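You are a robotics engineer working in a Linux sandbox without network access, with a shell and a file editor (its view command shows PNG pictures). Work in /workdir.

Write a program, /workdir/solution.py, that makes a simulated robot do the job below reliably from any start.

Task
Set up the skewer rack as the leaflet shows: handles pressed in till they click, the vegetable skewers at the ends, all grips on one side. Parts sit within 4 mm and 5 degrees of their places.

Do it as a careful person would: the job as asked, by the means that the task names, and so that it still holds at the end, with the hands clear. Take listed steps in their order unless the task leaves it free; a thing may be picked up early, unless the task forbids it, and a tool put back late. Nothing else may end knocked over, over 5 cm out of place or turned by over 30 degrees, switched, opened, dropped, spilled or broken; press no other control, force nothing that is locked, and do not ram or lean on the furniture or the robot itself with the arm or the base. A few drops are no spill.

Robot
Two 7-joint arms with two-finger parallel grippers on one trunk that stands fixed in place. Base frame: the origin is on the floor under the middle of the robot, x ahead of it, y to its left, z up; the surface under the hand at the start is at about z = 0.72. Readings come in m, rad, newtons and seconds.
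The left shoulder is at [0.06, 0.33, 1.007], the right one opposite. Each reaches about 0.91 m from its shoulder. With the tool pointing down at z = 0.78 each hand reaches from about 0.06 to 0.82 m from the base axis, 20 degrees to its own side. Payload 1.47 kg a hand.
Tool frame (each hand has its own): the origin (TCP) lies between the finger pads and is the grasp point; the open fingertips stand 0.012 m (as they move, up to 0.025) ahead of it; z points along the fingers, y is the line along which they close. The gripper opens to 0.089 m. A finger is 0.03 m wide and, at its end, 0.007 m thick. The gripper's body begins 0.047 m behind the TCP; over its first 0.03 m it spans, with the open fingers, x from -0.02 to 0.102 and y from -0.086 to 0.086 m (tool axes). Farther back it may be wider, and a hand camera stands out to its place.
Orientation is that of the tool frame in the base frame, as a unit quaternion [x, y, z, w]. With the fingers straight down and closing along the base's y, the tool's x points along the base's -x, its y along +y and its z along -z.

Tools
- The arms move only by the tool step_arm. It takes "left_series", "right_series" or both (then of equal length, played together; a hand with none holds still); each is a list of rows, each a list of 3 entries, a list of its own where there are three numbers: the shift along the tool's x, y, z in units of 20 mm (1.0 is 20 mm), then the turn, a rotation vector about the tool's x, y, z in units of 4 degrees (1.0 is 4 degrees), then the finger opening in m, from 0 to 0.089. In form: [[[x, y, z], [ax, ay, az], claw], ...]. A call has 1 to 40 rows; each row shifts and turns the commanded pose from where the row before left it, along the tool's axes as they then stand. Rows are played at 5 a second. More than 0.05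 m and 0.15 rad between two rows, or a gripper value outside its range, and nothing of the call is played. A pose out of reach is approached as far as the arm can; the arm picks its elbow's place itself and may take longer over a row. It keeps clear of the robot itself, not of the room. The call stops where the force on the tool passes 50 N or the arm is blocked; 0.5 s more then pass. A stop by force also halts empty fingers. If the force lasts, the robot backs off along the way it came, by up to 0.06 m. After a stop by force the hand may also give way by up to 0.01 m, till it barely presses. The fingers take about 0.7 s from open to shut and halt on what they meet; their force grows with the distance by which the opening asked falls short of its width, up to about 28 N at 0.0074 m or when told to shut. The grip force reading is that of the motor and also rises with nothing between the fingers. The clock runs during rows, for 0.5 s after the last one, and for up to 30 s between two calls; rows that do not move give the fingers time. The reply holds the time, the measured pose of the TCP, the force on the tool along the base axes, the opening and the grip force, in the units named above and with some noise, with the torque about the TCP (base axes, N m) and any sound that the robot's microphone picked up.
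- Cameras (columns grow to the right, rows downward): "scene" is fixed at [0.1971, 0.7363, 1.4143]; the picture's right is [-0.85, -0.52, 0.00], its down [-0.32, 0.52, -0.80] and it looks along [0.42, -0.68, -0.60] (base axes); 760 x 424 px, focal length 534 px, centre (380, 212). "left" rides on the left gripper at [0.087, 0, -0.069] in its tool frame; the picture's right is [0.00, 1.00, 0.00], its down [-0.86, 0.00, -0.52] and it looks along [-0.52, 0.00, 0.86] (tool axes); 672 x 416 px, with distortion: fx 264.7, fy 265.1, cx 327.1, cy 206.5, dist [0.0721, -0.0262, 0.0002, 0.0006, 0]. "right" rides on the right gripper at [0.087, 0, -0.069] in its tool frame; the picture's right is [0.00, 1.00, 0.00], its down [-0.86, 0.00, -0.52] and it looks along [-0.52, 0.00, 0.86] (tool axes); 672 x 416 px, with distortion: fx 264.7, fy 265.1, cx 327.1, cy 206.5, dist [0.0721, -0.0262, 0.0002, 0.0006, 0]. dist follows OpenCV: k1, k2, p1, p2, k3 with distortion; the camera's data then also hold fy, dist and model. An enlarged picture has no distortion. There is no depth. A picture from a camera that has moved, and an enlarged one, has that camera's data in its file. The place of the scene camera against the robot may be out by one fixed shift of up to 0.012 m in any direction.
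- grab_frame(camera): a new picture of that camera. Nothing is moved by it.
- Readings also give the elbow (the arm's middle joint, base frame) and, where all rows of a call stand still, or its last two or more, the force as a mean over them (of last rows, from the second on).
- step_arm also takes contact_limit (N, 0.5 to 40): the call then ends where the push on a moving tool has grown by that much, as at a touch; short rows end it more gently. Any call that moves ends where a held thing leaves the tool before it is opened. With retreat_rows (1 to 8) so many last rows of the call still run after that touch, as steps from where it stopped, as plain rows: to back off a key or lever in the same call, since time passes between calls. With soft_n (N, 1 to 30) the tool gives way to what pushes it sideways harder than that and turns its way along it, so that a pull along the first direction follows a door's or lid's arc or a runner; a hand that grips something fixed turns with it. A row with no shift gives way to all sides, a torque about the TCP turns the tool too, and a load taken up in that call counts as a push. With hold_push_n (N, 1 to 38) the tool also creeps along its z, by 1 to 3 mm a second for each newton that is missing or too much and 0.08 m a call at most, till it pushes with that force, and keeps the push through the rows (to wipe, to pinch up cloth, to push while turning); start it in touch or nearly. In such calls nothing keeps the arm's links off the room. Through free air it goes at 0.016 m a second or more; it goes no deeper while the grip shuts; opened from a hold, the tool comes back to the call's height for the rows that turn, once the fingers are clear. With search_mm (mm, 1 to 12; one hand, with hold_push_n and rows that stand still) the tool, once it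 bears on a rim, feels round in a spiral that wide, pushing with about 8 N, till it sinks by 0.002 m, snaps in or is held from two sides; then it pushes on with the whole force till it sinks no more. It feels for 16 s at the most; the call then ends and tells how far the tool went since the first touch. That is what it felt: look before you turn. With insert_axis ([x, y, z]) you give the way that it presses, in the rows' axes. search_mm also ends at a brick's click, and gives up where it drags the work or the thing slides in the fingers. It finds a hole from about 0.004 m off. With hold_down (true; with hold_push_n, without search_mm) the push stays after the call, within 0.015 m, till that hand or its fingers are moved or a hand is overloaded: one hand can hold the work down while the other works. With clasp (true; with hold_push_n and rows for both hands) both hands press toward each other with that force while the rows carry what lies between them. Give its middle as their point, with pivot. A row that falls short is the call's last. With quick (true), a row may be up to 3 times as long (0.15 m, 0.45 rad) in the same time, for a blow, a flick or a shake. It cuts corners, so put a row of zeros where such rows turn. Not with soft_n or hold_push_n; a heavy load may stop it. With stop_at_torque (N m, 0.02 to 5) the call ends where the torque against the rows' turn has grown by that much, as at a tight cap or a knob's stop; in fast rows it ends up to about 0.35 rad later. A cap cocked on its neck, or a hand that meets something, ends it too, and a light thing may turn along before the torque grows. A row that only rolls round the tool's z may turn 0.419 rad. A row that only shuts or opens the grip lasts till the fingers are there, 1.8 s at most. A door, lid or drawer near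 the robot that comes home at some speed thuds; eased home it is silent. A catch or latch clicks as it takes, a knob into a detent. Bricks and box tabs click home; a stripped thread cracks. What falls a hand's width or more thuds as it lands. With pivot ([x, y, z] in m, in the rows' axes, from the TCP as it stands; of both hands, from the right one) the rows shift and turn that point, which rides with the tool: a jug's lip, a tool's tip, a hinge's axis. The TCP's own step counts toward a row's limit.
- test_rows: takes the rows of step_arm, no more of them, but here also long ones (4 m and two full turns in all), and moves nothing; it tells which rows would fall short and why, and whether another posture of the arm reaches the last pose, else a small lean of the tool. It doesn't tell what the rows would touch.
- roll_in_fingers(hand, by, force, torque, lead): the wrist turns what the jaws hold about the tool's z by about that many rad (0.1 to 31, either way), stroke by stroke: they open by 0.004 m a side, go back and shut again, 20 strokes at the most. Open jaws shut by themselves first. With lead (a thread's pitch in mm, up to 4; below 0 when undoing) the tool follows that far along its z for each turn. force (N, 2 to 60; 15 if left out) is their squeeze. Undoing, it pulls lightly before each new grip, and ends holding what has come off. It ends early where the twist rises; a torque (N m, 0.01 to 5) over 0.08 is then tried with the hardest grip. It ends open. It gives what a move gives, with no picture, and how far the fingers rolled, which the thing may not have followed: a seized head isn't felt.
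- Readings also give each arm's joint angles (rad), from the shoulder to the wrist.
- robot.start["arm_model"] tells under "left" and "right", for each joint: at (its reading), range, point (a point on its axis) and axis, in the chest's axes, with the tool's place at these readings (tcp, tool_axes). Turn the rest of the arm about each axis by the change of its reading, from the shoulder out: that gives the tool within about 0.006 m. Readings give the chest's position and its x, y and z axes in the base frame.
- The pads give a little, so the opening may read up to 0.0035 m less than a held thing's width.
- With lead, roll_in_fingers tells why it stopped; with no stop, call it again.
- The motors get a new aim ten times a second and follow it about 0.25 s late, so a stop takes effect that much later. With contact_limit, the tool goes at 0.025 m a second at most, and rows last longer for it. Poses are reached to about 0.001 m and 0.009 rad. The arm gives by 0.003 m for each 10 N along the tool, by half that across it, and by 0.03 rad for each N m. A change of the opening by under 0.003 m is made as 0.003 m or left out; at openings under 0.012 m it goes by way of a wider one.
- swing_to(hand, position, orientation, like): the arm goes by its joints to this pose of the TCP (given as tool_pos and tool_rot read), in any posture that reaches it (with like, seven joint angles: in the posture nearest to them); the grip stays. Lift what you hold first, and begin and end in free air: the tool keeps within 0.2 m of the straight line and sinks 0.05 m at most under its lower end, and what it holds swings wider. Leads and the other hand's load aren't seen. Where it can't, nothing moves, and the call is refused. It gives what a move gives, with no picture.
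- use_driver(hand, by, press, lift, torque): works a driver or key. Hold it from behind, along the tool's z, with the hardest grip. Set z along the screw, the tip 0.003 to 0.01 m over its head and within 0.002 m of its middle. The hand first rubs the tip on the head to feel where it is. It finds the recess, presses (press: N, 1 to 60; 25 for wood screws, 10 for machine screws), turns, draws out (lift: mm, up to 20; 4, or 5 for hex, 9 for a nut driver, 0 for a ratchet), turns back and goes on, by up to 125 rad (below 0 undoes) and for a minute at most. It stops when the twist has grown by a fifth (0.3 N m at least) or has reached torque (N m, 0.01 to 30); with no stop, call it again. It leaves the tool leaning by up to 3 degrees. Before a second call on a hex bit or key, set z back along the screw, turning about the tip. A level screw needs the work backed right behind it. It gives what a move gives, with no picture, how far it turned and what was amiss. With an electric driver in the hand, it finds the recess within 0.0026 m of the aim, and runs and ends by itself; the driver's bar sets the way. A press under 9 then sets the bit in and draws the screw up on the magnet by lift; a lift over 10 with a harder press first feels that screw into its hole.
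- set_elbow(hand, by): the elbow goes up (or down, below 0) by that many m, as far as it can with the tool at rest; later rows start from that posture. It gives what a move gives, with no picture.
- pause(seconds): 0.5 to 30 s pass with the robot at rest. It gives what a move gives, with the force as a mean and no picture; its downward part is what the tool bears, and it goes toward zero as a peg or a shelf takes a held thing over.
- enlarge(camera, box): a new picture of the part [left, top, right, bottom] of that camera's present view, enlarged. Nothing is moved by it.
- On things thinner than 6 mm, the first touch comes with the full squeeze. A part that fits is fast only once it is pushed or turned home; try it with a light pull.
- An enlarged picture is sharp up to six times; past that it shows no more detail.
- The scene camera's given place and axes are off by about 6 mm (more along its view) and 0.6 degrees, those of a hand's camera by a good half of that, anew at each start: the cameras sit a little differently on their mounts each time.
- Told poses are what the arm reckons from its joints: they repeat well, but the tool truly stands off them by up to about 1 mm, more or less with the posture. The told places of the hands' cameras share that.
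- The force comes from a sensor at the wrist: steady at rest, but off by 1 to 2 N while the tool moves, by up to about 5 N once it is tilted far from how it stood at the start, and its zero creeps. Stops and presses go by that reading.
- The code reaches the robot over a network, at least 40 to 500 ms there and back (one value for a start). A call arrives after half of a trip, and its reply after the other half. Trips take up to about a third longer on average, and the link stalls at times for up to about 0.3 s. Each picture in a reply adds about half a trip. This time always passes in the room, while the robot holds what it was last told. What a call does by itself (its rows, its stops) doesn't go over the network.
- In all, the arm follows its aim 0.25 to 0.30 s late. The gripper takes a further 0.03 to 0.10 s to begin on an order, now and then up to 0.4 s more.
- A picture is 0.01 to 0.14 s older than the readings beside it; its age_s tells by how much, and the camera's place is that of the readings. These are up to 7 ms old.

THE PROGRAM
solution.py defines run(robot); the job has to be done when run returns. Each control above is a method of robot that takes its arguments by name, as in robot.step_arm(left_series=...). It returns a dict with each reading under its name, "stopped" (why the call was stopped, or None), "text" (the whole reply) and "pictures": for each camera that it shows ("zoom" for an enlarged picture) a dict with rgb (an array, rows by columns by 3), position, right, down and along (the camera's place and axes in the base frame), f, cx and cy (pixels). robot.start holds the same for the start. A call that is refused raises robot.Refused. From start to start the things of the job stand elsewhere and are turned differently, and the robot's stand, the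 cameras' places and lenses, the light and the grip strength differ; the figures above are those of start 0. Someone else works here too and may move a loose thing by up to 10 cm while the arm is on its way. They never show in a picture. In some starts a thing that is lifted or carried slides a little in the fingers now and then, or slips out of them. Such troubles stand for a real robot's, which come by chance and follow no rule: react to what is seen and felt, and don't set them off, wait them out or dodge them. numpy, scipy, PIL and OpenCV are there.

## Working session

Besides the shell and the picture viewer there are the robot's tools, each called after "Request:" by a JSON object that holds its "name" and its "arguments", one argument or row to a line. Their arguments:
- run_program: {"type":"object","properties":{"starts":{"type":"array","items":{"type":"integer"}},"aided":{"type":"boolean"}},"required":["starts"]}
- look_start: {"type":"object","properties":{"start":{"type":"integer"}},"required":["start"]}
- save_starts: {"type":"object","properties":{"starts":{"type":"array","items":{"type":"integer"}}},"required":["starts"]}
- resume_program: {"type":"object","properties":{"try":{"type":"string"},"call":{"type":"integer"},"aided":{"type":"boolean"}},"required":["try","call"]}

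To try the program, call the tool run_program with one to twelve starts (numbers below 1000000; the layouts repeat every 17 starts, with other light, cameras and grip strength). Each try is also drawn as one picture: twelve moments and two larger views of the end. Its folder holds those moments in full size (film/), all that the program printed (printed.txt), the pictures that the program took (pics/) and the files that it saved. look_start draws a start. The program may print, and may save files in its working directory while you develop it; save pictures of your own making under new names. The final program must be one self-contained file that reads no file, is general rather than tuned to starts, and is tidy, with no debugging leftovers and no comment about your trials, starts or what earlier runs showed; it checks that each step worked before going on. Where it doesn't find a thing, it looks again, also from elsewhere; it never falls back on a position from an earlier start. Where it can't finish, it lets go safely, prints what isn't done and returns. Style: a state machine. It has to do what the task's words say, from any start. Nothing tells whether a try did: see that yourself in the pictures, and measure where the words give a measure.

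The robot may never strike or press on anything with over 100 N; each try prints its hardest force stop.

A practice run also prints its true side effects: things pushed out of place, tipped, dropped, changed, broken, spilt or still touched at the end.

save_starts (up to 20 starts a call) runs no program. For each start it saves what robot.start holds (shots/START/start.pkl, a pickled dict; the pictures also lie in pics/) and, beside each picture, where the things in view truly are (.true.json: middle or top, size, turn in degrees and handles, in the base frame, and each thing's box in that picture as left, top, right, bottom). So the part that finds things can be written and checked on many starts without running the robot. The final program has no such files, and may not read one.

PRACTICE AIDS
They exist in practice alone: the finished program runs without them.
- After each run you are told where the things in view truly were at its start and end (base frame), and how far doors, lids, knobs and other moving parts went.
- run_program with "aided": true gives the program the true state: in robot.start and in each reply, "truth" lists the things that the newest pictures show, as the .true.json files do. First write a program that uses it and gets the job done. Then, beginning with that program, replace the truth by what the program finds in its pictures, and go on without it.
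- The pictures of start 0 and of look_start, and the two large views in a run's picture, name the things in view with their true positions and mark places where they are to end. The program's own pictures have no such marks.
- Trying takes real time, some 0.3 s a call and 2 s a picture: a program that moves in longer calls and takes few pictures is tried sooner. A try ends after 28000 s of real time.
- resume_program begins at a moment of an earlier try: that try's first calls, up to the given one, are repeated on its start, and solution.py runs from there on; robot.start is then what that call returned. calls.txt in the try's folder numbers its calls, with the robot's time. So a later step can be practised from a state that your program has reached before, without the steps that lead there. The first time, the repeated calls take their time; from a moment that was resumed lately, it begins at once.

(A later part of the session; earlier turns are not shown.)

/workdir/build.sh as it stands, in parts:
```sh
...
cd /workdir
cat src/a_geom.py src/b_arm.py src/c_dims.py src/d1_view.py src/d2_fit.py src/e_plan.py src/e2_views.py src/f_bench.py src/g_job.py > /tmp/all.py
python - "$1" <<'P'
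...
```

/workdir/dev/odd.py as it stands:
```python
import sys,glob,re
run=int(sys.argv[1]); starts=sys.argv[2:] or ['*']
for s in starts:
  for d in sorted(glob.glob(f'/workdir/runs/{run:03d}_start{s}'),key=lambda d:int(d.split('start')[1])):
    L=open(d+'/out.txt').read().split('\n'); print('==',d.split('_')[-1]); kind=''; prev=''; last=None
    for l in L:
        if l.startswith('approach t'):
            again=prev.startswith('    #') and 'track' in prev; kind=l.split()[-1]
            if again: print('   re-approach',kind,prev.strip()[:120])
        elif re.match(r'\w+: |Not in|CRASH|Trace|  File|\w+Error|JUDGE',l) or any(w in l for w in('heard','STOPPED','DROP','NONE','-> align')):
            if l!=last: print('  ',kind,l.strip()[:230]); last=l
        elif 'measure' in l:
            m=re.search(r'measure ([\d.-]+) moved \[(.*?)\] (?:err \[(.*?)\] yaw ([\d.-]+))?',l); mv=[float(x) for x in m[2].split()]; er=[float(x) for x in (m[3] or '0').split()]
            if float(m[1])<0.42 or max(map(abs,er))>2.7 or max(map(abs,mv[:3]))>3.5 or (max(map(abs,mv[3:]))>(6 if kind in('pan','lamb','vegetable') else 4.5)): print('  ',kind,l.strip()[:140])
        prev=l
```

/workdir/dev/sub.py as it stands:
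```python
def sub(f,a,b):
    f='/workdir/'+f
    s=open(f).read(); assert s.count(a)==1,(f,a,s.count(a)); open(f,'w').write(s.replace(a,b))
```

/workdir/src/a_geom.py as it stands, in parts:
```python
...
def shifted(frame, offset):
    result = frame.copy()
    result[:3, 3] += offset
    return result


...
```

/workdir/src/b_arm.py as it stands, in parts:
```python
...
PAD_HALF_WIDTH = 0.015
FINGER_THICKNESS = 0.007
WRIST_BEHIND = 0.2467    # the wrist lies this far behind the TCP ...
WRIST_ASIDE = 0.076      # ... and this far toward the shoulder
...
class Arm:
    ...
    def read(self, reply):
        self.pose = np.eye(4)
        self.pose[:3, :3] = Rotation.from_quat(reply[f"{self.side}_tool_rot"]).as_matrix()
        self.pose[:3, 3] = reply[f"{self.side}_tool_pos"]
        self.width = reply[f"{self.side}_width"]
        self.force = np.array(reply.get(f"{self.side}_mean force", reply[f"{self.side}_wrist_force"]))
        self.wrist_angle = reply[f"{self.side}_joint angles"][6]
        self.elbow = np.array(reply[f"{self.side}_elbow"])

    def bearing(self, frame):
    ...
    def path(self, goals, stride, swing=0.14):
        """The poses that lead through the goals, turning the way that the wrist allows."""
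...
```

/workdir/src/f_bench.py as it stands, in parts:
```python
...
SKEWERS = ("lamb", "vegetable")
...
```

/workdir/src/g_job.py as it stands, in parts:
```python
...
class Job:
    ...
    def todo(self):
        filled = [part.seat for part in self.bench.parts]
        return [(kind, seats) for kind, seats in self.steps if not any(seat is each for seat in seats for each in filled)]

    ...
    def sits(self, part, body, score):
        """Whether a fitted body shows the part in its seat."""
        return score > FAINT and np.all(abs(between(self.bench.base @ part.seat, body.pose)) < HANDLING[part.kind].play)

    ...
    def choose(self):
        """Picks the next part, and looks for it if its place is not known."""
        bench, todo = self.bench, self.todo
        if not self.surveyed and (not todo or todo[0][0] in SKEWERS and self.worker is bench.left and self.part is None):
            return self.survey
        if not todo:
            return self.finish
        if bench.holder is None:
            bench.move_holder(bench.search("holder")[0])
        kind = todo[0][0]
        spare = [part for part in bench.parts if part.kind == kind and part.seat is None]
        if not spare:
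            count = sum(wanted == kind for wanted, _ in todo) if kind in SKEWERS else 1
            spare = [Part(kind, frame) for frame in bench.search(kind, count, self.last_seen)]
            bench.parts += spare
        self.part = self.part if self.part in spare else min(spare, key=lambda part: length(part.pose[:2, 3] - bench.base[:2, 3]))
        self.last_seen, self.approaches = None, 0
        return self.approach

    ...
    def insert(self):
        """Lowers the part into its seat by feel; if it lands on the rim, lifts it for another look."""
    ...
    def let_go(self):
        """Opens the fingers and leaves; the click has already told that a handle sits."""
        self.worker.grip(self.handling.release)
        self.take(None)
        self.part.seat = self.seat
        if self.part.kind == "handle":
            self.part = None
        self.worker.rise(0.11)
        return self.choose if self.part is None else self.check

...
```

```bash
cd /workdir; python - <<'P'
import sys; sys.path.insert(0,'dev')
from sub import sub
sub('src/g_job.py','''        if not self.surveyed and (not todo or todo[0][0] in SKEWERS and self.worker is bench.left and self.part is None):
            return self.survey
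        if not todo:
            return self.finish
''','''        if not todo:
            return self.finish if self.surveyed else self.survey
''')
sub('src/g_job.py','''        """Opens the fingers and leaves; the click has already told that a handle sits."""''','''        """Opens the fingers and leaves. The click has told that a handle sits, but the base may have shifted."""''')
sub('src/g_job.py','return self.choose if self.part is None else self.check','return self.survey if self.part is None else self.check')
sub('src/b_arm.py','FINGER_THICKNESS = 0.007\n','')
sub('src/b_arm.py','''        self.elbow = np.array(reply[f"{self.side}_elbow"])
''','')
sub('dev/odd.py',"'NONE','-> align')","'NONE','-> align',' False ')")
P
./build.sh dev
```

```text
1581 lines
```

Request:
{"name": "run_program", "arguments": {
  "starts": [35,36,45,47,48,49,50,51,56,63],
  "aided": true
}}

```text
start 35: the program ran to its end; ended at 611 s after 343 calls; force stops 0; side effects: none; picture: runs/014_start35/film.png
truly, at the start (base frame, m): skewer rack base middle [0.502, -0.018, 0.731], turned -155.0 degrees; drip pan middle [0.856, 0.258, 0.733], turned 6.0 degrees; notched rail middle [0.499, 0.264, 0.756], turned -86.0 degrees; notched rail middle [0.554, 0.268, 0.756], turned -86.0 degrees; vegetable skewer middle [0.556, -0.285, 0.737], turned -81.0 degrees; lamb skewer middle [0.55, -0.244, 0.737], turned -83.0 degrees; lamb skewer middle [0.561, -0.326, 0.737], turned -82.0 degrees; lamb skewer middle [0.577, -0.447, 0.737], turned -83.0 degrees; lamb skewer middle [0.566, -0.367, 0.737], turned -81.0 degrees; vegetable skewer middle [0.572, -0.407, 0.737], turned -82.0 degrees; rack handle middle [0.437, 0.321, 0.765], turned 4.0 degrees; rack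 handle middle [0.445, 0.201, 0.765], turned 4.0 degrees; rail holder middle [0.497, 0.264, 0.73], turned -86.0 degrees; skewer platter middle [0.567, -0.346, 0.725], turned -82.0 degrees
truly, at the end (base frame, m): skewer rack base middle [0.502, -0.018, 0.731], turned -155.0 degrees; drip pan middle [0.501, -0.018, 0.741], turned 25.0 degrees; notched rail middle [0.532, -0.082, 0.758], turned -155.0 degrees; notched rail middle [0.473, 0.047, 0.758], turned -155.0 degrees; vegetable skewer middle [0.584, 0.009, 0.778], turned 25.0 degrees; lamb skewer middle [0.554, -0.006, 0.778], turned 25.0 degrees; lamb skewer middle [0.523, -0.02, 0.778], turned 25.0 degrees; lamb skewer middle [0.461, -0.049, 0.778], turned 25.0 degrees; lamb skewer middle [0.492, -0.034, 0.778], turned 25.0 degrees; vegetable skewer middle [0.43, -0.063, 0.778], turned 25.0 degrees; rack handle middle [0.386, -0.071, 0.767], turned 25.0 degrees; rack handle middle [0.619, 0.036, 0.767], turned 25.0 degrees; rail holder middle [0.497, 0.264, 0.73], turned -86.0 degrees; skewer platter middle [0.567, -0.346, 0.725], turned -82.0 degrees; press spindle middle [0.66, 0.47, 0.772], turned -90.0 degrees; press lid middle [0.55, 0.46, 0.737], turned -90.0 degrees

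start 36: the program ran to its end; ended at 555 s after 338 calls; force stops 0; side effects: none; picture: runs/014_start36/film.png
truly, at the start (base frame, m): skewer rack base middle [0.555, 0.016, 0.731], turned 149.0 degrees; drip pan middle [0.683, 0.325, 0.733], turned -80.0 degrees; notched rail middle [0.48, 0.301, 0.756], turned -91.0 degrees; notched rail middle [0.535, 0.3, 0.756], turned -91.0 degrees; vegetable skewer middle [0.647, -0.254, 0.737], turned -87.0 degrees; lamb skewer middle [0.646, -0.213, 0.737], turned -89.0 degrees; lamb skewer middle [0.649, -0.295, 0.737], turned -87.0 degrees; lamb skewer middle [0.654, -0.418, 0.737], turned -88.0 degrees; lamb skewer middle [0.65, -0.336, 0.737], turned -87.0 degrees; vegetable skewer middle [0.652, -0.377, 0.737], turned -88.0 degrees; rack handle middle [0.423, 0.362, 0.765], turned -1.0 degrees; rack handle middle [0.42, 0.243, 0.765], turned -1.0 degrees; rail holder middle [0.478, 0.301, 0.73], turned -91.0 degrees; skewer platter middle [0.653, -0.315, 0.725], turned -88.0 degrees; press lid middle [0.55, 0.51, 0.737], turned -90.0 degrees; press spindle middle [0.66, 0.52, 0.772], turned -90.0 degrees
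truly, at the end (base frame, m): skewer rack base middle [0.555, 0.016, 0.731], turned 149.0 degrees; drip pan middle [0.557, 0.015, 0.741], turned -31.0 degrees; notched rail middle [0.591, 0.077, 0.758], turned -31.0 degrees; notched rail middle [0.518, -0.045, 0.758], turned 149.0 degrees; vegetable skewer middle [0.622, -0.036, 0.778], turned -31.0 degrees; lamb skewer middle [0.593, -0.02, 0.778], turned -31.0 degrees; lamb skewer middle [0.564, -0.002, 0.778], turned -31.0 degrees; lamb skewer middle [0.506, 0.032, 0.778], turned -31.0 degrees; lamb skewer middle [0.535, 0.015, 0.778], turned -31.0 degrees; vegetable skewer middle [0.476, 0.051, 0.778], turned -31.0 degrees; rack handle middle [0.445, 0.081, 0.767], turned -31.0 degrees; rack handle middle [0.665, -0.049, 0.767], turned -31.0 degrees; rail holder middle [0.478, 0.301, 0.73], turned -91.0 degrees; skewer platter middle [0.653, -0.315, 0.725], turned -88.0 degrees; press lid middle [0.55, 0.51, 0.737], turned -90.0 degrees; press spindle middle [0.66, 0.52, 0.772], turned -90.0 degrees

start 45: the program ran to its end; ended at 604 s after 362 calls; force stops 0; side effects: none; picture: runs/014_start45/film.png
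truly, at the start (base frame, m): skewer rack base middle [0.704, 0.076, 0.731], turned 170.0 degrees; drip pan middle [0.799, 0.349, 0.733], turned -54.0 degrees; notched rail middle [0.533, 0.346, 0.756], turned -108.0 degrees; notched rail middle [0.585, 0.329, 0.756], turned -108.0 degrees; vegetable skewer middle [0.658, -0.158, 0.737], turned -102.0 degrees; lamb skewer middle [0.667, -0.118, 0.737], turned -104.0 degrees; lamb skewer middle [0.649, -0.198, 0.737], turned -102.0 degrees; lamb skewer middle [0.622, -0.318, 0.737], turned -103.0 degrees; lamb skewer middle [0.64, -0.238, 0.737], turned -102.0 degrees; vegetable skewer middle [0.631, -0.278, 0.737], turned -103.0 degrees; rack handle middle [0.496, 0.421, 0.765], turned -18.0 degrees; rack handle middle [0.459, 0.307, 0.765], turned -18.0 degrees; skewer platter middle [0.647, -0.218, 0.725], turned -103.0 degrees; rail holder middle [0.531, 0.346, 0.73], turned -108.0 degrees
truly, at the end (base frame, m): skewer rack base middle [0.668, 0.083, 0.731], turned 170.0 degrees; drip pan middle [0.668, 0.082, 0.741], turned -10.0 degrees; notched rail middle [0.681, 0.154, 0.758], turned 170.0 degrees; notched rail middle [0.656, 0.013, 0.758], turned 170.0 degrees; vegetable skewer middle [0.75, 0.058, 0.778], turned -9.0 degrees; lamb skewer middle [0.717, 0.063, 0.778], turned -9.0 degrees; lamb skewer middle [0.684, 0.069, 0.778], turned -9.0 degrees; lamb skewer middle [0.617, 0.08, 0.778], turned -10.0 degrees; lamb skewer middle [0.65, 0.075, 0.778], turned -9.0 degrees; vegetable skewer middle [0.583, 0.085, 0.778], turned -9.0 degrees; rack handle middle [0.542, 0.104, 0.767], turned -10.0 degrees; rack handle middle [0.794, 0.061, 0.767], turned -10.0 degrees; rail holder middle [0.532, 0.346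, 0.73], turned -108.0 degrees; skewer platter middle [0.647, -0.218, 0.725], turned -103.0 degrees; press lid middle [0.65, 0.56, 0.737], turned -90.0 degrees; press spindle middle [0.76, 0.57, 0.772], turned -90.0 degrees

start 47: the program ran to its end; ended at 667 s after 331 calls; force stops 0; side effects: none; picture: runs/014_start47/film.png
truly, at the start (base frame, m): skewer rack base middle [0.519, 0.074, 0.731], turned 41.0 degrees; drip pan middle [0.881, 0.415, 0.733], turned 16.0 degrees; notched rail middle [0.643, 0.392, 0.756], turned -98.0 degrees; notched rail middle [0.697, 0.384, 0.756], turned -98.0 degrees; vegetable skewer middle [0.684, -0.187, 0.737], turned -79.0 degrees; lamb skewer middle [0.676, -0.146, 0.737], turned -81.0 degrees; lamb skewer middle [0.691, -0.227, 0.737], turned -79.0 degrees; lamb skewer middle [0.713, -0.348, 0.737], turned -80.0 degrees; lamb skewer middle [0.698, -0.267, 0.737], turned -79.0 degrees; vegetable skewer middle [0.705, -0.308, 0.737], turned -80.0 degrees; rack handle middle [0.594, 0.46, 0.765], turned -8.0 degrees; rack handle middle [0.577, 0.341, 0.765], turned -8.0 degrees; skewer platter middle [0.698, -0.247, 0.725], turned -80.0 degrees; rail holder middle [0.641, 0.392, 0.73], turned -98.0 degrees
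truly, at the end (base frame, m): skewer rack base middle [0.519, 0.074, 0.731], turned 41.0 degrees; drip pan middle [0.519, 0.074, 0.741], turned 41.0 degrees; notched rail middle [0.565, 0.02, 0.758], turned -139.0 degrees; notched rail middle [0.473, 0.127, 0.758], turned -139.0 degrees; vegetable skewer middle [0.59, 0.12, 0.778], turned 41.0 degrees; lamb skewer middle [0.564, 0.098, 0.778], turned 41.0 degrees; lamb skewer middle [0.539, 0.077, 0.778], turned 40.0 degrees; lamb skewer middle [0.488, 0.031, 0.778], turned 41.0 degrees; lamb skewer middle [0.514, 0.053, 0.778], turned 41.0 degrees; vegetable skewer middle [0.463, 0.009, 0.778], turned 41.0 degrees; rack handle middle [0.422, -0.01, 0.767], turned -139.0 degrees; rack handle middle [0.616, 0.157, 0.767], turned 41.0 degrees; rail holder middle [0.64, 0.392, 0.73], turned -98.0 degrees; skewer platter middle [0.698, -0.247, 0.725], turned -80.0 degrees; press lid middle [0.6, 0.56, 0.737], turned -90.0 degrees; press spindle middle [0.71, 0.57, 0.772], turned -90.0 degrees

start 48: the program ran to its end; ended at 744 s after 394 calls; force stops 0; side effects: none; picture: runs/014_start48/film.png
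truly, at the start (base frame, m): skewer rack base middle [0.653, 0.072, 0.731], turned 11.0 degrees; drip pan middle [0.883, 0.417, 0.733], turned 136.0 degrees; notched rail middle [0.482, 0.395, 0.756], turned -69.0 degrees; notched rail middle [0.533, 0.415, 0.756], turned -69.0 degrees; vegetable skewer middle [0.672, -0.139, 0.737], turned -86.0 degrees; lamb skewer middle [0.67, -0.098, 0.737], turned -88.0 degrees; lamb skewer middle [0.674, -0.18, 0.737], turned -87.0 degrees; lamb skewer middle [0.679, -0.302, 0.737], turned -88.0 degrees; lamb skewer middle [0.676, -0.221, 0.737], turned -86.0 degrees; vegetable skewer middle [0.677, -0.262, 0.737], turned -87.0 degrees; rack handle middle [0.406, 0.43, 0.765], turned 21.0 degrees; rack handle middle [0.45, 0.318, 0.765], turned 21.0 degrees; rail holder middle [0.48, 0.394, 0.73], turned -69.0 degrees; skewer platter middle [0.678, -0.2, 0.725], turned -87.0 degrees
truly, at the end (base frame, m): skewer rack base middle [0.631, 0.076, 0.731], turned 11.0 degrees; drip pan middle [0.63, 0.074, 0.741], turned -170.0 degrees; notched rail middle [0.643, 0.005, 0.758], turned -169.0 degrees; notched rail middle [0.618, 0.146, 0.758], turned -169.0 degrees; vegetable skewer middle [0.716, 0.079, 0.778], turned 11.0 degrees; lamb skewer middle [0.582, 0.055, 0.778], turned 10.0 degrees; lamb skewer middle [0.682, 0.074, 0.778], turned 10.0 degrees; lamb skewer middle [0.616, 0.061, 0.778], turned 11.0 degrees; lamb skewer middle [0.649, 0.067, 0.778], turned 11.0 degrees; vegetable skewer middle [0.549, 0.048, 0.778], turned 11.0 degrees; rack handle middle [0.505, 0.052, 0.767], turned 11.0 degrees; rack handle middle [0.756, 0.099, 0.767], turned 10.0 degrees; rail holder middle [0.479, 0.394, 0.73], turned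 -69.0 degrees; skewer platter middle [0.678, -0.2, 0.725], turned -87.0 degrees; press lid middle [0.6, 0.61, 0.737], turned -90.0 degrees; press spindle middle [0.71, 0.62, 0.772], turned -90.0 degrees

start 49: the program ran to its end; ended at 693 s after 368 calls; force stops 0; side effects: none; picture: runs/014_start49/film.png
truly, at the start (base frame, m): skewer rack base middle [0.678, 0.085, 0.731], turned 173.0 degrees; drip pan middle [0.755, 0.347, 0.733], turned -79.0 degrees; notched rail middle [0.549, 0.362, 0.756], turned -68.0 degrees; notched rail middle [0.6, 0.383, 0.756], turned -68.0 degrees; vegetable skewer middle [0.681, -0.139, 0.737], turned -94.0 degrees; lamb skewer middle [0.685, -0.098, 0.737], turned -96.0 degrees; lamb skewer middle [0.678, -0.18, 0.737], turned -95.0 degrees; lamb skewer middle [0.667, -0.302, 0.737], turned -96.0 degrees; lamb skewer middle [0.674, -0.221, 0.737], turned -94.0 degrees; vegetable skewer middle [0.67, -0.262, 0.737], turned -95.0 degrees; rack handle middle [0.473, 0.396, 0.765], turned 22.0 degrees; rack handle middle [0.518, 0.285, 0.765], turned 22.0 degrees; skewer platter middle [0.679, -0.201, 0.725], turned -95.0 degrees; rail holder middle [0.547, 0.362, 0.73], turned -68.0 degrees; press lid middle [0.6, 0.56, 0.737], turned -90.0 degrees; press spindle middle [0.71, 0.57, 0.772], turned -90.0 degrees
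truly, at the end (base frame, m): skewer rack base middle [0.639, 0.09, 0.731], turned 173.0 degrees; drip pan middle [0.638, 0.091, 0.741], turned 172.0 degrees; notched rail middle [0.63, 0.018, 0.758], turned 173.0 degrees; notched rail middle [0.647, 0.161, 0.758], turned -7.0 degrees; vegetable skewer middle [0.721, 0.069, 0.778], turned -7.0 degrees; lamb skewer middle [0.688, 0.072, 0.778], turned -7.0 degrees; lamb skewer middle [0.654, 0.078, 0.778], turned -7.0 degrees; lamb skewer middle [0.587, 0.084, 0.778], turned -7.0 degrees; lamb skewer middle [0.621, 0.081, 0.778], turned -7.0 degrees; vegetable skewer middle [0.554, 0.089, 0.778], turned -7.0 degrees; rack handle middle [0.512, 0.106, 0.767], turned -7.0 degrees; rack handle middle [0.766, 0.074, 0.767], turned -7.0 degrees; rail holder middle [0.546, 0.361, 0.73], turned -68.0 degrees; skewer platter middle [0.679, -0.201, 0.725], turned -95.0 degrees; press lid middle [0.6, 0.56, 0.737], turned -90.0 degrees; press spindle middle [0.71, 0.57, 0.772], turned -90.0 degrees

start 50: the program ran to its end; ended at 561 s after 343 calls; force stops 0; side effects: none; picture: runs/014_start50/film.png
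truly, at the start (base frame, m): skewer rack base middle [0.591, 0.023, 0.731], turned 168.0 degrees; drip pan middle [0.782, 0.296, 0.733], turned -77.0 degrees; notched rail middle [0.585, 0.318, 0.756], turned -105.0 degrees; notched rail middle [0.638, 0.304, 0.756], turned -105.0 degrees; vegetable skewer middle [0.659, -0.224, 0.737], turned -64.0 degrees; lamb skewer middle [0.642, -0.186, 0.737], turned -66.0 degrees; lamb skewer middle [0.677, -0.261, 0.737], turned -64.0 degrees; lamb skewer middle [0.729, -0.372, 0.737], turned -65.0 degrees; lamb skewer middle [0.694, -0.298, 0.737], turned -64.0 degrees; vegetable skewer middle [0.712, -0.335, 0.737], turned -65.0 degrees; rack handle middle [0.545, 0.391, 0.765], turned -15.0 degrees; rack handle middle [0.513, 0.276, 0.765], turned -15.0 degrees; skewer platter middle [0.688, -0.278, 0.725], turned -65.0 degrees; rail holder middle [0.583, 0.319, 0.73], turned -105.0 degrees
truly, at the end (base frame, m): skewer rack base middle [0.591, 0.023, 0.731], turned 168.0 degrees; drip pan middle [0.592, 0.024, 0.741], turned 168.0 degrees; notched rail middle [0.604, 0.091, 0.758], turned 168.0 degrees; notched rail middle [0.576, -0.047, 0.758], turned 168.0 degrees; vegetable skewer middle [0.671, -0.005, 0.778], turned -12.0 degrees; lamb skewer middle [0.638, 0.002, 0.778], turned -11.0 degrees; lamb skewer middle [0.604, 0.009, 0.778], turned -12.0 degrees; lamb skewer middle [0.538, 0.022, 0.778], turned -11.0 degrees; lamb skewer middle [0.571, 0.015, 0.778], turned -11.0 degrees; vegetable skewer middle [0.504, 0.028, 0.778], turned -11.0 degrees; rack handle middle [0.465, 0.049, 0.767], turned -12.0 degrees; rack handle middle [0.716, -0.004, 0.767], turned -12.0 degrees; rail holder middle [0.582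, 0.319, 0.73], turned -106.0 degrees; skewer platter middle [0.688, -0.278, 0.725], turned -65.0 degrees; press lid middle [0.6, 0.51, 0.737], turned -90.0 degrees; press spindle middle [0.71, 0.52, 0.772], turned -90.0 degrees

start 51: the program ran to its end; ended at 620 s after 351 calls; force stops 0; side effects: none; picture: runs/014_start51/film.png
truly, at the start (base frame, m): skewer rack base middle [0.687, 0.015, 0.731], turned -76.0 degrees; drip pan middle [0.749, 0.352, 0.733], turned -87.0 degrees; notched rail middle [0.565, 0.329, 0.756], turned -84.0 degrees; notched rail middle [0.62, 0.335, 0.756], turned -84.0 degrees; vegetable skewer middle [0.566, -0.238, 0.737], turned -93.0 degrees; lamb skewer middle [0.569, -0.196, 0.737], turned -95.0 degrees; lamb skewer middle [0.563, -0.278, 0.737], turned -94.0 degrees; lamb skewer middle [0.553, -0.401, 0.737], turned -95.0 degrees; lamb skewer middle [0.56, -0.319, 0.737], turned -93.0 degrees; vegetable skewer middle [0.556, -0.36, 0.737], turned -94.0 degrees; rack handle middle [0.501, 0.382, 0.765], turned 6.0 degrees; rack handle middle [0.514, 0.263, 0.765], turned 6.0 degrees; skewer platter middle [0.564, -0.299, 0.725], turned -94.0 degrees; rail holder middle [0.563, 0.329, 0.73], turned -84.0 degrees
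truly, at the end (base frame, m): skewer rack base middle [0.651, 0.022, 0.731], turned -76.0 degrees; drip pan middle [0.651, 0.021, 0.741], turned -76.0 degrees; notched rail middle [0.58, 0.005, 0.758], turned -76.0 degrees; notched rail middle [0.718, 0.039, 0.758], turned -76.0 degrees; vegetable skewer middle [0.62, 0.103, 0.778], turned -76.0 degrees; lamb skewer middle [0.627, 0.07, 0.778], turned -76.0 degrees; lamb skewer middle [0.635, 0.037, 0.778], turned -76.0 degrees; lamb skewer middle [0.652, -0.029, 0.778], turned -76.0 degrees; lamb skewer middle [0.643, 0.004, 0.778], turned -76.0 degrees; vegetable skewer middle [0.661, -0.063, 0.778], turned -77.0 degrees; rack handle middle [0.62, 0.146, 0.767], turned -76.0 degrees; rack handle middle [0.682, -0.102, 0.767], turned -76.0 degrees; rail holder middle [0.563, 0.329, 0.73], turned -84.0 degrees; skewer platter middle [0.564, -0.299, 0.725], turned -94.0 degrees; press lid middle [0.55, 0.51, 0.737], turned -90.0 degrees; press spindle middle [0.66, 0.52, 0.772], turned -90.0 degrees

start 56: the program ran to its end; ended at 599 s after 350 calls; force stops 0; side effects: none; picture: runs/014_start56/film.png
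truly, at the start (base frame, m): skewer rack base middle [0.574, 0.02, 0.731], turned 173.0 degrees; drip pan middle [0.791, 0.33, 0.733], turned -124.0 degrees; notched rail middle [0.459, 0.26, 0.756], turned -83.0 degrees; notched rail middle [0.513, 0.266, 0.756], turned -83.0 degrees; vegetable skewer middle [0.525, -0.186, 0.737], turned -86.0 degrees; lamb skewer middle [0.522, -0.145, 0.737], turned -88.0 degrees; lamb skewer middle [0.527, -0.227, 0.737], turned -86.0 degrees; lamb skewer middle [0.534, -0.35, 0.737], turned -87.0 degrees; lamb skewer middle [0.529, -0.268, 0.737], turned -86.0 degrees; vegetable skewer middle [0.532, -0.309, 0.737], turned -87.0 degrees; rack handle middle [0.394, 0.313, 0.765], turned 7.0 degrees; rack handle middle [0.408, 0.193, 0.765], turned 7.0 degrees; skewer platter middle [0.531, -0.247, 0.725], turned -87.0 degrees; rail holder middle [0.457, 0.259, 0.73], turned -83.0 degrees
truly, at the end (base frame, m): skewer rack base middle [0.574, 0.02, 0.731], turned 173.0 degrees; drip pan middle [0.575, 0.021, 0.741], turned 173.0 degrees; notched rail middle [0.583, 0.09, 0.758], turned 173.0 degrees; notched rail middle [0.564, -0.051, 0.758], turned 173.0 degrees; vegetable skewer middle [0.656, -0.001, 0.778], turned -7.0 degrees; lamb skewer middle [0.622, 0.002, 0.778], turned -7.0 degrees; lamb skewer middle [0.59, 0.007, 0.778], turned -7.0 degrees; lamb skewer middle [0.522, 0.015, 0.778], turned -7.0 degrees; lamb skewer middle [0.555, 0.011, 0.778], turned -7.0 degrees; vegetable skewer middle [0.488, 0.02, 0.778], turned -7.0 degrees; rack handle middle [0.447, 0.036, 0.767], turned -7.0 degrees; rack handle middle [0.701, 0.003, 0.767], turned -7.0 degrees; skewer platter middle [0.531, -0.247, 0.725],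 turned -87.0 degrees; rail holder middle [0.456, 0.26, 0.73], turned -83.0 degrees; press lid middle [0.55, 0.51, 0.737], turned -90.0 degrees; press spindle middle [0.66, 0.52, 0.772], turned -90.0 degrees

start 63: the program ran to its end; ended at 691 s after 346 calls; force stops 0; side effects: none; picture: runs/014_start63/film.png
truly, at the start (base frame, m): skewer rack base middle [0.588, 0.051, 0.731], turned -174.0 degrees; drip pan middle [0.73, 0.301, 0.733], turned -86.0 degrees; notched rail middle [0.52, 0.308, 0.756], turned -69.0 degrees; notched rail middle [0.571, 0.328, 0.756], turned -69.0 degrees; vegetable skewer middle [0.652, -0.159, 0.737], turned -86.0 degrees; lamb skewer middle [0.65, -0.118, 0.737], turned -88.0 degrees; lamb skewer middle [0.654, -0.2, 0.737], turned -87.0 degrees; lamb skewer middle [0.659, -0.323, 0.737], turned -88.0 degrees; lamb skewer middle [0.655, -0.241, 0.737], turned -86.0 degrees; vegetable skewer middle [0.657, -0.282, 0.737], turned -87.0 degrees; rack handle middle [0.444, 0.343, 0.765], turned 21.0 degrees; rack handle middle [0.488, 0.232, 0.765], turned 21.0 degrees; rail holder middle [0.518, 0.308, 0.73], turned -69.0 degrees; skewer platter middle [0.657, -0.22, 0.725], turned -87.0 degrees; press spindle middle [0.66, 0.52, 0.772], turned -90.0 degrees; press lid middle [0.55, 0.51, 0.737], turned -90.0 degrees
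truly, at the end (base frame, m): skewer rack base middle [0.588, 0.052, 0.731], turned -173.0 degrees; drip pan middle [0.588, 0.054, 0.741], turned -174.0 degrees; notched rail middle [0.596, -0.018, 0.758], turned -173.0 degrees; notched rail middle [0.58, 0.123, 0.758], turned -173.0 degrees; vegetable skewer middle [0.674, 0.05, 0.778], turned 6.0 degrees; lamb skewer middle [0.639, 0.047, 0.778], turned 6.0 degrees; lamb skewer middle [0.607, 0.043, 0.778], turned 6.0 degrees; lamb skewer middle [0.538, 0.036, 0.778], turned 6.0 degrees; lamb skewer middle [0.573, 0.038, 0.778], turned 6.0 degrees; vegetable skewer middle [0.505, 0.03, 0.778], turned 6.0 degrees; rack handle middle [0.461, 0.038, 0.767], turned 7.0 degrees; rack handle middle [0.715, 0.067, 0.767], turned 6.0 degrees; rail holder middle [0.518, 0.308, 0.73], turned -69.0 degrees; press lid middle [0.55, 0.51, 0.737], turned -90.0 degrees; press spindle middle [0.66, 0.52, 0.772], turned -90.0 degrees; skewer platter middle [0.657, -0.22, 0.725], turned -87.0 degrees
```

```bash
cd /workdir; python dev/odd.py 14
```

```text
== start35
   rail #21 measure 0.70 moved [ 2.7  0.2 -2.5 -0.1  0.  -0. ] err [ 2.1 -0.6 -3. ] yaw -0.2 tilt 0.1/0 | base err [-0.4  0.8  0. ] yaw 0.1 t
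   handle #44 measure 0.56 moved [ 0.2  0.  -0.   8.6  0.8  0.1] err [-0.7 -0.3 -1.2] yaw 0.2 tilt 8.8/10 | base err [0.2 0.8 0. ] yaw 0.1 tilt
   lamb #72 measure 0.68 moved [ 0.   0.1 -0.7  6.1  0.1  0.2] err [-1.   2.1 -1. ] yaw 0.3 tilt 6.1/0 | base err [-0.5  0.7  0. ] yaw 0.1 t
   vegetable JUDGE ok p1.0 r0.3 r1.3 h1.1 h1.3 l1.4 l1.7 l2.1 l1.5 v1.8 v1.9
== start36
   vegetable JUDGE ok p2.2 r0.8 r0.2 h0.3 h0.3 l0.4 l1.1 l1.0 l1.0 v1.7 v2.0
== start45
   handle height 19.0 push [-0.3  0.6 -0.3] -> align
   vegetable JUDGE ok p1.0 r0.0 r1.4/-0/4 h0.4 h0.6 l0.9 l1.4 l1.2 l1.3 v1.2 v-1.0
== start47
   vegetable JUDGE ok p0.0 r0.6 r0.8 h0.8 h0.3 l1.4 l1.2 l-0.8 l-0.6 v1.3 v-0.5
== start48
   rail #33 measure 0.80 moved [ 2.6  0.1 -9.7 -0.2  0.1  0. ] err [ 0.6 -0.4 -0.6] yaw 0.6 tilt 0.3/0 | base err [-0.3 -0.9  0. ] yaw -0.3
   handle #39 track holder [0.38, 0.38, 0.3, 0.27] NONE
   handle approach: the holder is not where it was
   handle #45 track holder [0.44, 0.44, 0.32, 0.24] NONE
   handle approach: the holder is not where it was
   handle #52 track holder [0.31, 0.39, 0.31, 0.2] NONE
   handle approach: the holder is not where it was
   vegetable JUDGE ok p2.2 r1.8 r0.4 h1.2 h0.3 l1.4 l-1.0 l0.5 l1.2 v-1.3 v-0.8
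== start49
   rail height 19.2 push [ 0.3  0.1 -0.3] -> align
   re-approach vegetable #90 track vegetable [0.02, 0.75, 0.72, 0.58] err [-0.1 -2.  -0.9] yaw -1.1 tilt 0.1/0
   vegetable JUDGE ok p1.4 r1.6/0/4 r1.2 h0.3 h0.3 l0.4 l2.1 l0.8 l-0.6 v1.9 v0.8
== start50
   rail #30 measure 0.71 moved [ 0.9 -0.7 -0.5 -4.7 -0.  -0.2] err [-0.6 -0.  -0.6] yaw -0.1 tilt 4.7/4 | base err [-0.2 -0.1  0. ] yaw 0.1 t
   handle #35 measure 0.41 moved [-0.6 -0.1 -0.3 -1.1 -0.1 -0. ] err [-0.2  0.6 -0.2] yaw 0.1 tilt 1.2/1 | base err [-0.2 -0.1  0. ] yaw 0.1 t
   vegetable JUDGE ok p1.4 r0.7 r2.1/-0/4 h0.9 h0.7 l1.3 l1.7 l0.9 l0.7 v1.3 v-1.5
== start51
   vegetable JUDGE ok p1.0 r1.9/0/4 r2.1/0/4 h0.2 h0.2 l1.4 l1.4 l-1.5 l1.4 v1.8 v1.2
== start56
   re-approach pan #10 track pan [0.29, 0.76, 0.65, 0.56] err [ 1.3 -3.6  1.2] yaw 0.2 tilt 0.3/0
   rail #30 measure 0.70 moved [ 1.6 -0.3 -6.2 -0.2  0.3  0.1] err [ 1.2 -0.6  0.5] yaw 0.2 tilt 0.3/0 | base err [ 0.5 -0.3  0. ] yaw -0.0
   handle height 17.8 push [ 0.1 -0.1 -0.5] -> align
   vegetable JUDGE ok p1.4 r1.4 r0.5 h1.2 h0.2 l1.1 l1.2 l1.0 l0.6 v1.6 v1.4
== start63
   lamb #70 measure 0.66 moved [ 0.7 -0.2  1.4  1.2 -0.6 -0. ] err [3.1 0.8 2.3] yaw -0.3 tilt 1.4/0 | base err [ 1.4 -2.   0. ] yaw -0.3
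   vegetable #83 measure 0.52 moved [-0.7 -0.1 -1.   0.1  6.6  0.1] err [-0.2  1.3  1.7] yaw 1.8 tilt 6.5/14 | base err [ 1.5 -1.   0. ] yaw -1.3
   re-approach vegetable #90 track vegetable [0.02, 0.73, 0.32, 0.56] err [-0.5  0.5 -0.8] yaw -1.2 tilt 0.1/0
   vegetable JUDGE ok p2.0 r0.5 r0.5 h0.5 h0.5 l1.5 l1.2 l-0.6 l1.8 v0.4 v-0.5
```

```bash
cd /workdir && ls && ls src dev && wc -l src/* && cat build.sh && cat src/a_geom.py src/b_arm.py
```

```text
build.sh
dev
mont.py
pics
runs
shots
solution.py
src
src_v1
start0
summ.py
v
dev:
b1.py
b2.py
b3.py
c1.py
col.py
data.py
h1.py
h2.py
h3.py
he10.npy
k1.py
k2.py
lay.py
lib0.py
lint.py
m1.py
m2.py
m3.py
m4.py
meas.py
mounts.pkl
odd.py
p1.py
p2.py
post.py
proto.py
r1.py
s1.py
s2.py
sub.py
t.py
v1.py
v2.py
v3.py
v4.py
vis.py
w.py
wrap.py

src:
a_geom.py
b_arm.py
c_dims.py
d1_view.py
d2_fit.py
e2_views.py
e_plan.py
f_bench.py
g_job.py
   90 src/a_geom.py
  164 src/b_arm.py
  229 src/c_dims.py
  191 src/d1_view.py
   93 src/d2_fit.py
   46 src/e2_views.py
   94 src/e_plan.py
  192 src/f_bench.py
  376 src/g_job.py
 1475 total
#!/bin/sh
cd /workdir
cat src/a_geom.py src/b_arm.py src/c_dims.py src/d1_view.py src/d2_fit.py src/e_plan.py src/e2_views.py src/f_bench.py src/g_job.py > /tmp/all.py
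python - "$1" <<'P'
import re,sys
s=open('/tmp/all.py').read()
s=re.sub(r'\n+(# -{20})',r'\n\n\n\1',s)
if sys.argv[1]=='dev': s+=open('dev/wrap.py').read()
open('solution.py','w').write(s); compile(s,'solution.py','exec'); print(s.count('\n'),'lines')
P
"""Sets up the skewer rack: drip pan, rails, handles, lamb skewers, vegetable skewers.

The hand cameras find every thing by fitting a model of its edges and colours to their pictures.
One hand carries a part while the other watches from the side. Lengths are in metres, angles in
radians, and a pose is a 4 x 4 matrix.
"""
import collections
import functools
import itertools
from dataclasses import dataclass

import cv2
import numpy as np
from scipy.spatial.transform import Rotation

TABLE = 0.72
UP = np.array([0.0, 0.0, 1.0])
DEG = np.pi / 180


class Setback(Exception):
    """A step did not work out."""


# ---------------------------------------------------------------------------------------- poses

def pose(x=0.0, y=0.0, z=0.0, yaw=0.0, pitch=0.0, roll=0.0):
    result = np.eye(4)
    result[:3, :3] = Rotation.from_euler("ZYX", [yaw, pitch, roll]).as_matrix()
    result[:3, 3] = x, y, z
    return result


def step(vector):
    """The pose of a shift and a rotation vector, or the poses of a table of them."""
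    result = np.tile(np.eye(4), vector.shape[:-1] + (1, 1))
    result[..., :3, :3] = Rotation.from_rotvec(vector[..., 3:]).as_matrix()
    result[..., :3, 3] = vector[..., :3]
    return result


def between(start, end):
    """The shift and rotation vector that lead from one pose to another, in the first one's axes."""
    relative = inverse(start) @ end
    return np.r_[relative[:3, 3], Rotation.from_matrix(relative[:3, :3]).as_rotvec()]


def inverse(frame):
    result = np.eye(4)
    result[:3, :3] = frame[:3, :3].T
    result[:3, 3] = -frame[:3, :3].T @ frame[:3, 3]
    return result


def apply(frame, points):
    return np.asarray(points, float) @ frame[:3, :3].T + frame[:3, 3]


def shifted(frame, offset):
    result = frame.copy()
    result[:3, 3] += offset
    return result


def raised(frame, height):
    return shifted(frame, height * UP)


def heading(frame):
    return np.arctan2(frame[1, 0], frame[0, 0])


def footprint(frame):
    """The level pose on the table right under a pose."""
    return pose(frame[0, 3], frame[1, 3], TABLE, heading(frame))


def unit(vectors):
    return vectors / np.maximum(np.linalg.norm(vectors, axis=-1, keepdims=True), 1e-12)


def near_angle(angle, centre=0.0):
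    """The same angle, within half a turn of the centre."""
    return (angle - centre + np.pi) % (2 * np.pi) - np.pi + centre


def length(vector):
    return float(np.linalg.norm(vector))


# ----------------------------------------------------------------------------------------- arms

POINTING_DOWN = np.diag([-1.0, 1.0, -1.0])
WIDE_OPEN = 0.089
FINGERTIP = 0.025        # ahead of the TCP
PAD_HALF_WIDTH = 0.015
WRIST_BEHIND = 0.2467    # the wrist lies this far behind the TCP ...
WRIST_ASIDE = 0.076      # ... and this far toward the shoulder
FULL_STRETCH = 0.638     # from shoulder to wrist
WRIST_TURN = 148 * DEG   # either way from the middle of its range
CLEAR_HEIGHT = TABLE + 0.108
HAND_OUTLINE = np.array([[0, 0.03, 0.025], [0, -0.03, 0.025], [0.11, 0, -0.05], [0.11, 0, -0.11], [0, 0.08, -0.06],
                         [0, -0.08, -0.06], [-0.05, 0, -0.12], [-0.05, 0, -0.25], [0.05, 0, -0.25]])


def lean_and_yaw(frame):
    """Splits a tool's orientation into a lean from the vertical and a turn about it."""
    axis = np.cross(-UP, frame[:3, 2])
    lean = unit(axis) * np.arctan2(length(axis), -frame[2, 2])
    return lean, heading(Rotation.from_rotvec(-lean).as_matrix() @ frame[:3, :3] @ POINTING_DOWN)


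def tool_pose(position, lean, yaw):
    result = step(np.r_[position, lean]) @ pose(yaw=yaw)
    result[:3, :3] = result[:3, :3] @ POINTING_DOWN
    return result


class Arm:
    """One arm: its latest readings, what it can reach, and its moves."""

    def __init__(self, robot, side):
        self.robot, self.side = robot, side
        self.sign = 1 if side == "left" else -1
        self.shoulder = np.array([0.06, 0.33 * self.sign, 1.007])
        self.read(robot.start)
        self.opening = min(self.width, WIDE_OPEN)
        self.clicked = False
        self.cargo = []      # points around what it holds, in the tool's frame
        self.other = None

    def read(self, reply):
        self.pose = np.eye(4)
        self.pose[:3, :3] = Rotation.from_quat(reply[f"{self.side}_tool_rot"]).as_matrix()
        self.pose[:3, 3] = reply[f"{self.side}_tool_pos"]
        self.width = reply[f"{self.side}_width"]
        self.force = np.array(reply.get(f"{self.side}_mean force", reply[f"{self.side}_wrist_force"]))
        self.wrist_angle = reply[f"{self.side}_joint angles"][6]

    def bearing(self, frame):
        """The direction from the shoulder to the wrist, seen from above."""
        span = frame[:3, 3] - WRIST_BEHIND * frame[:3, 2] - self.shoulder
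        return np.arctan2(span[1], span[0])

    def stretch(self, frame):
        """The distance from the shoulder to the wrist."""
        axis = frame[:3, 2]
        span = frame[:3, 3] - WRIST_BEHIND * axis - self.shoulder
        return length(span - WRIST_ASIDE * unit(span - axis * (span @ axis)))

    def twist(self, frame):
        """How far the last joint stands from the middle of its range."""
        return near_angle(lean_and_yaw(frame)[1] - self.bearing(frame) - np.pi)

    def strain(self, frame):
        """Nothing for a comfortable pose, 1 at a limit of the arm and endless beyond."""
        stretch, twist = self.stretch(frame), abs(self.twist(frame))
        if not 0.22 < stretch < FULL_STRETCH or twist > WRIST_TURN:
            return np.inf
        return max(0.0, 1 - (FULL_STRETCH - stretch) / 0.04) ** 2 + max(0.0, 1 - (WRIST_TURN - twist) / 0.6) ** 2

    def path(self, goals, stride, swing=0.14):
        """The poses that lead through the goals, turning the way that the wrist allows."""
        poses = [self.pose]
        lean, yaw = lean_and_yaw(self.pose)
        yaw = near_angle(yaw, self.bearing(self.pose) + np.pi + self.sign * self.wrist_angle)
        for goal in goals:
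            goal_lean, goal_yaw = lean_and_yaw(goal)
            slight = abs(near_angle(goal_yaw - yaw)) < 20 * DEG
            goal_yaw = near_angle(goal_yaw, yaw if slight else self.bearing(goal) + np.pi)
            start = np.r_[poses[-1][:3, 3], lean, yaw]
            change = np.r_[goal[:3, 3], goal_lean, goal_yaw] - start
            count = int(np.ceil(max(length(change[:3]) / stride, (length(change[3:6]) + abs(change[6])) / swing, 1)))
            shares = np.r_[0.4, np.ones(count - 1), 0.6] if count > 2 else np.ones(count)
            for done in np.cumsum(shares) / shares.sum():
                point = start + change * done
                poses.append(tool_pose(point[:3], point[3:6], point[6]))
            lean, yaw = goal_lean, goal_yaw
        return poses

    def rows(self, goals, stride, swing=0.14):
        moves = [between(*pair) for pair in itertools.pairwise(self.path(goals, stride, swing))]
        return [[(move[:3] / 0.02).tolist(), (move[3:] / (4 * DEG)).tolist(), self.opening] for move in moves]

    def route(self, goal):
        """The goals that take the hand and its cargo over everything on the table."""
        outline = np.vstack([HAND_OUTLINE, *self.cargo])
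        droop = max(frame[2, 3] - apply(frame, outline)[:, 2].min() for frame in self.path([goal], 0.2, 0.3))
        height = CLEAR_HEIGHT + droop
        above = [raised(frame, height - frame[2, 3]) for frame in (self.pose, goal) if frame[2, 3] < height - 0.004]
        return above + [goal]

    def still(self, count):
        return [[[0.0] * 3, [0.0] * 3, self.opening]] * count

    def play(self, rows, **options):
        """Plays the rows and returns why they were stopped, or None."""
        for first in range(0, len(rows), 40):
            reply = self.robot.step_arm(**{f"{self.side}_series": rows[first:first + 40]}, **options)
            self.read(reply)
            self.other.read(reply)
            self.clicked |= any(word in str(reply.get("heard", "")) for word in ("snap", "click"))
            if reply["stopped"]:
                return reply["stopped"]
        return None

    def can_go(self, *goals):
        """Asks the robot whether the arm gets through the goals."""
        rows = self.rows(goals, stride=0.25, swing=0.6)
        try:
            return "every row is in reach" in self.robot.test_rows(**{f"{self.side}_series": rows[:40]})["text"]
        except self.robot.Refused:
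            return False

    def go(self, *goals, stride=0.04, slack=0.012):
        """Moves through free air and comes to rest."""
        for remaining in (goals, goals[-1:]):
            stopped = self.play(self.rows(remaining, stride) + self.still(1))
            if stopped:
                raise Setback(f"the {self.side} arm stopped: {stopped}")
            if length(self.pose[:3, 3] - goals[-1][:3, 3]) < slack:
                return
        raise Setback(f"the {self.side} arm fell short of {goals[-1][:3, 3].round(3)}")

    def travel(self, goal, **options):
        self.go(*self.route(goal), **options)

    def rise(self, height):
        """Backs out along the fingers and goes up, drawing in as far as the reach needs."""
        clear, goal = self.pose @ pose(z=-0.035), raised(self.pose, height)
        while self.stretch(goal) > FULL_STRETCH - 0.01:
            goal = shifted(goal, 0.005 * unit((self.shoulder - goal[:3, 3]) * (1, 1, 0)))
        self.go(clear, goal, slack=0.04)

    def settle(self, goal, points):
        """Trims the pose till the points, which ride with the tool, are right above where they should be."""
        for _ in range(3):
            if np.linalg.norm((apply(self.pose, points) - apply(goal, points))[:, :2], axis=1).max() < 0.0007:
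                return
            self.go(self.pose @ step(0.7 * between(self.pose, goal)))

    def feel(self, goal, limit=3.0, stride=0.005):
        """Moves slowly and tells whether something was touched on the way."""
        return self.play(self.rows([goal], stride), contact_limit=limit) is not None

    def nudge(self, offset, stride=0.004):
        """Shifts the arm's aim, whatever is in the way, and waits for a steady reading of the force."""
        stopped = self.play(self.rows([shifted(self.pose, offset)], stride) + self.still(2))
        if stopped:
            raise Setback(f"the {self.side} arm stopped: {stopped}")

    def grip(self, opening):
        self.opening = opening
        self.play(self.still(1))
```

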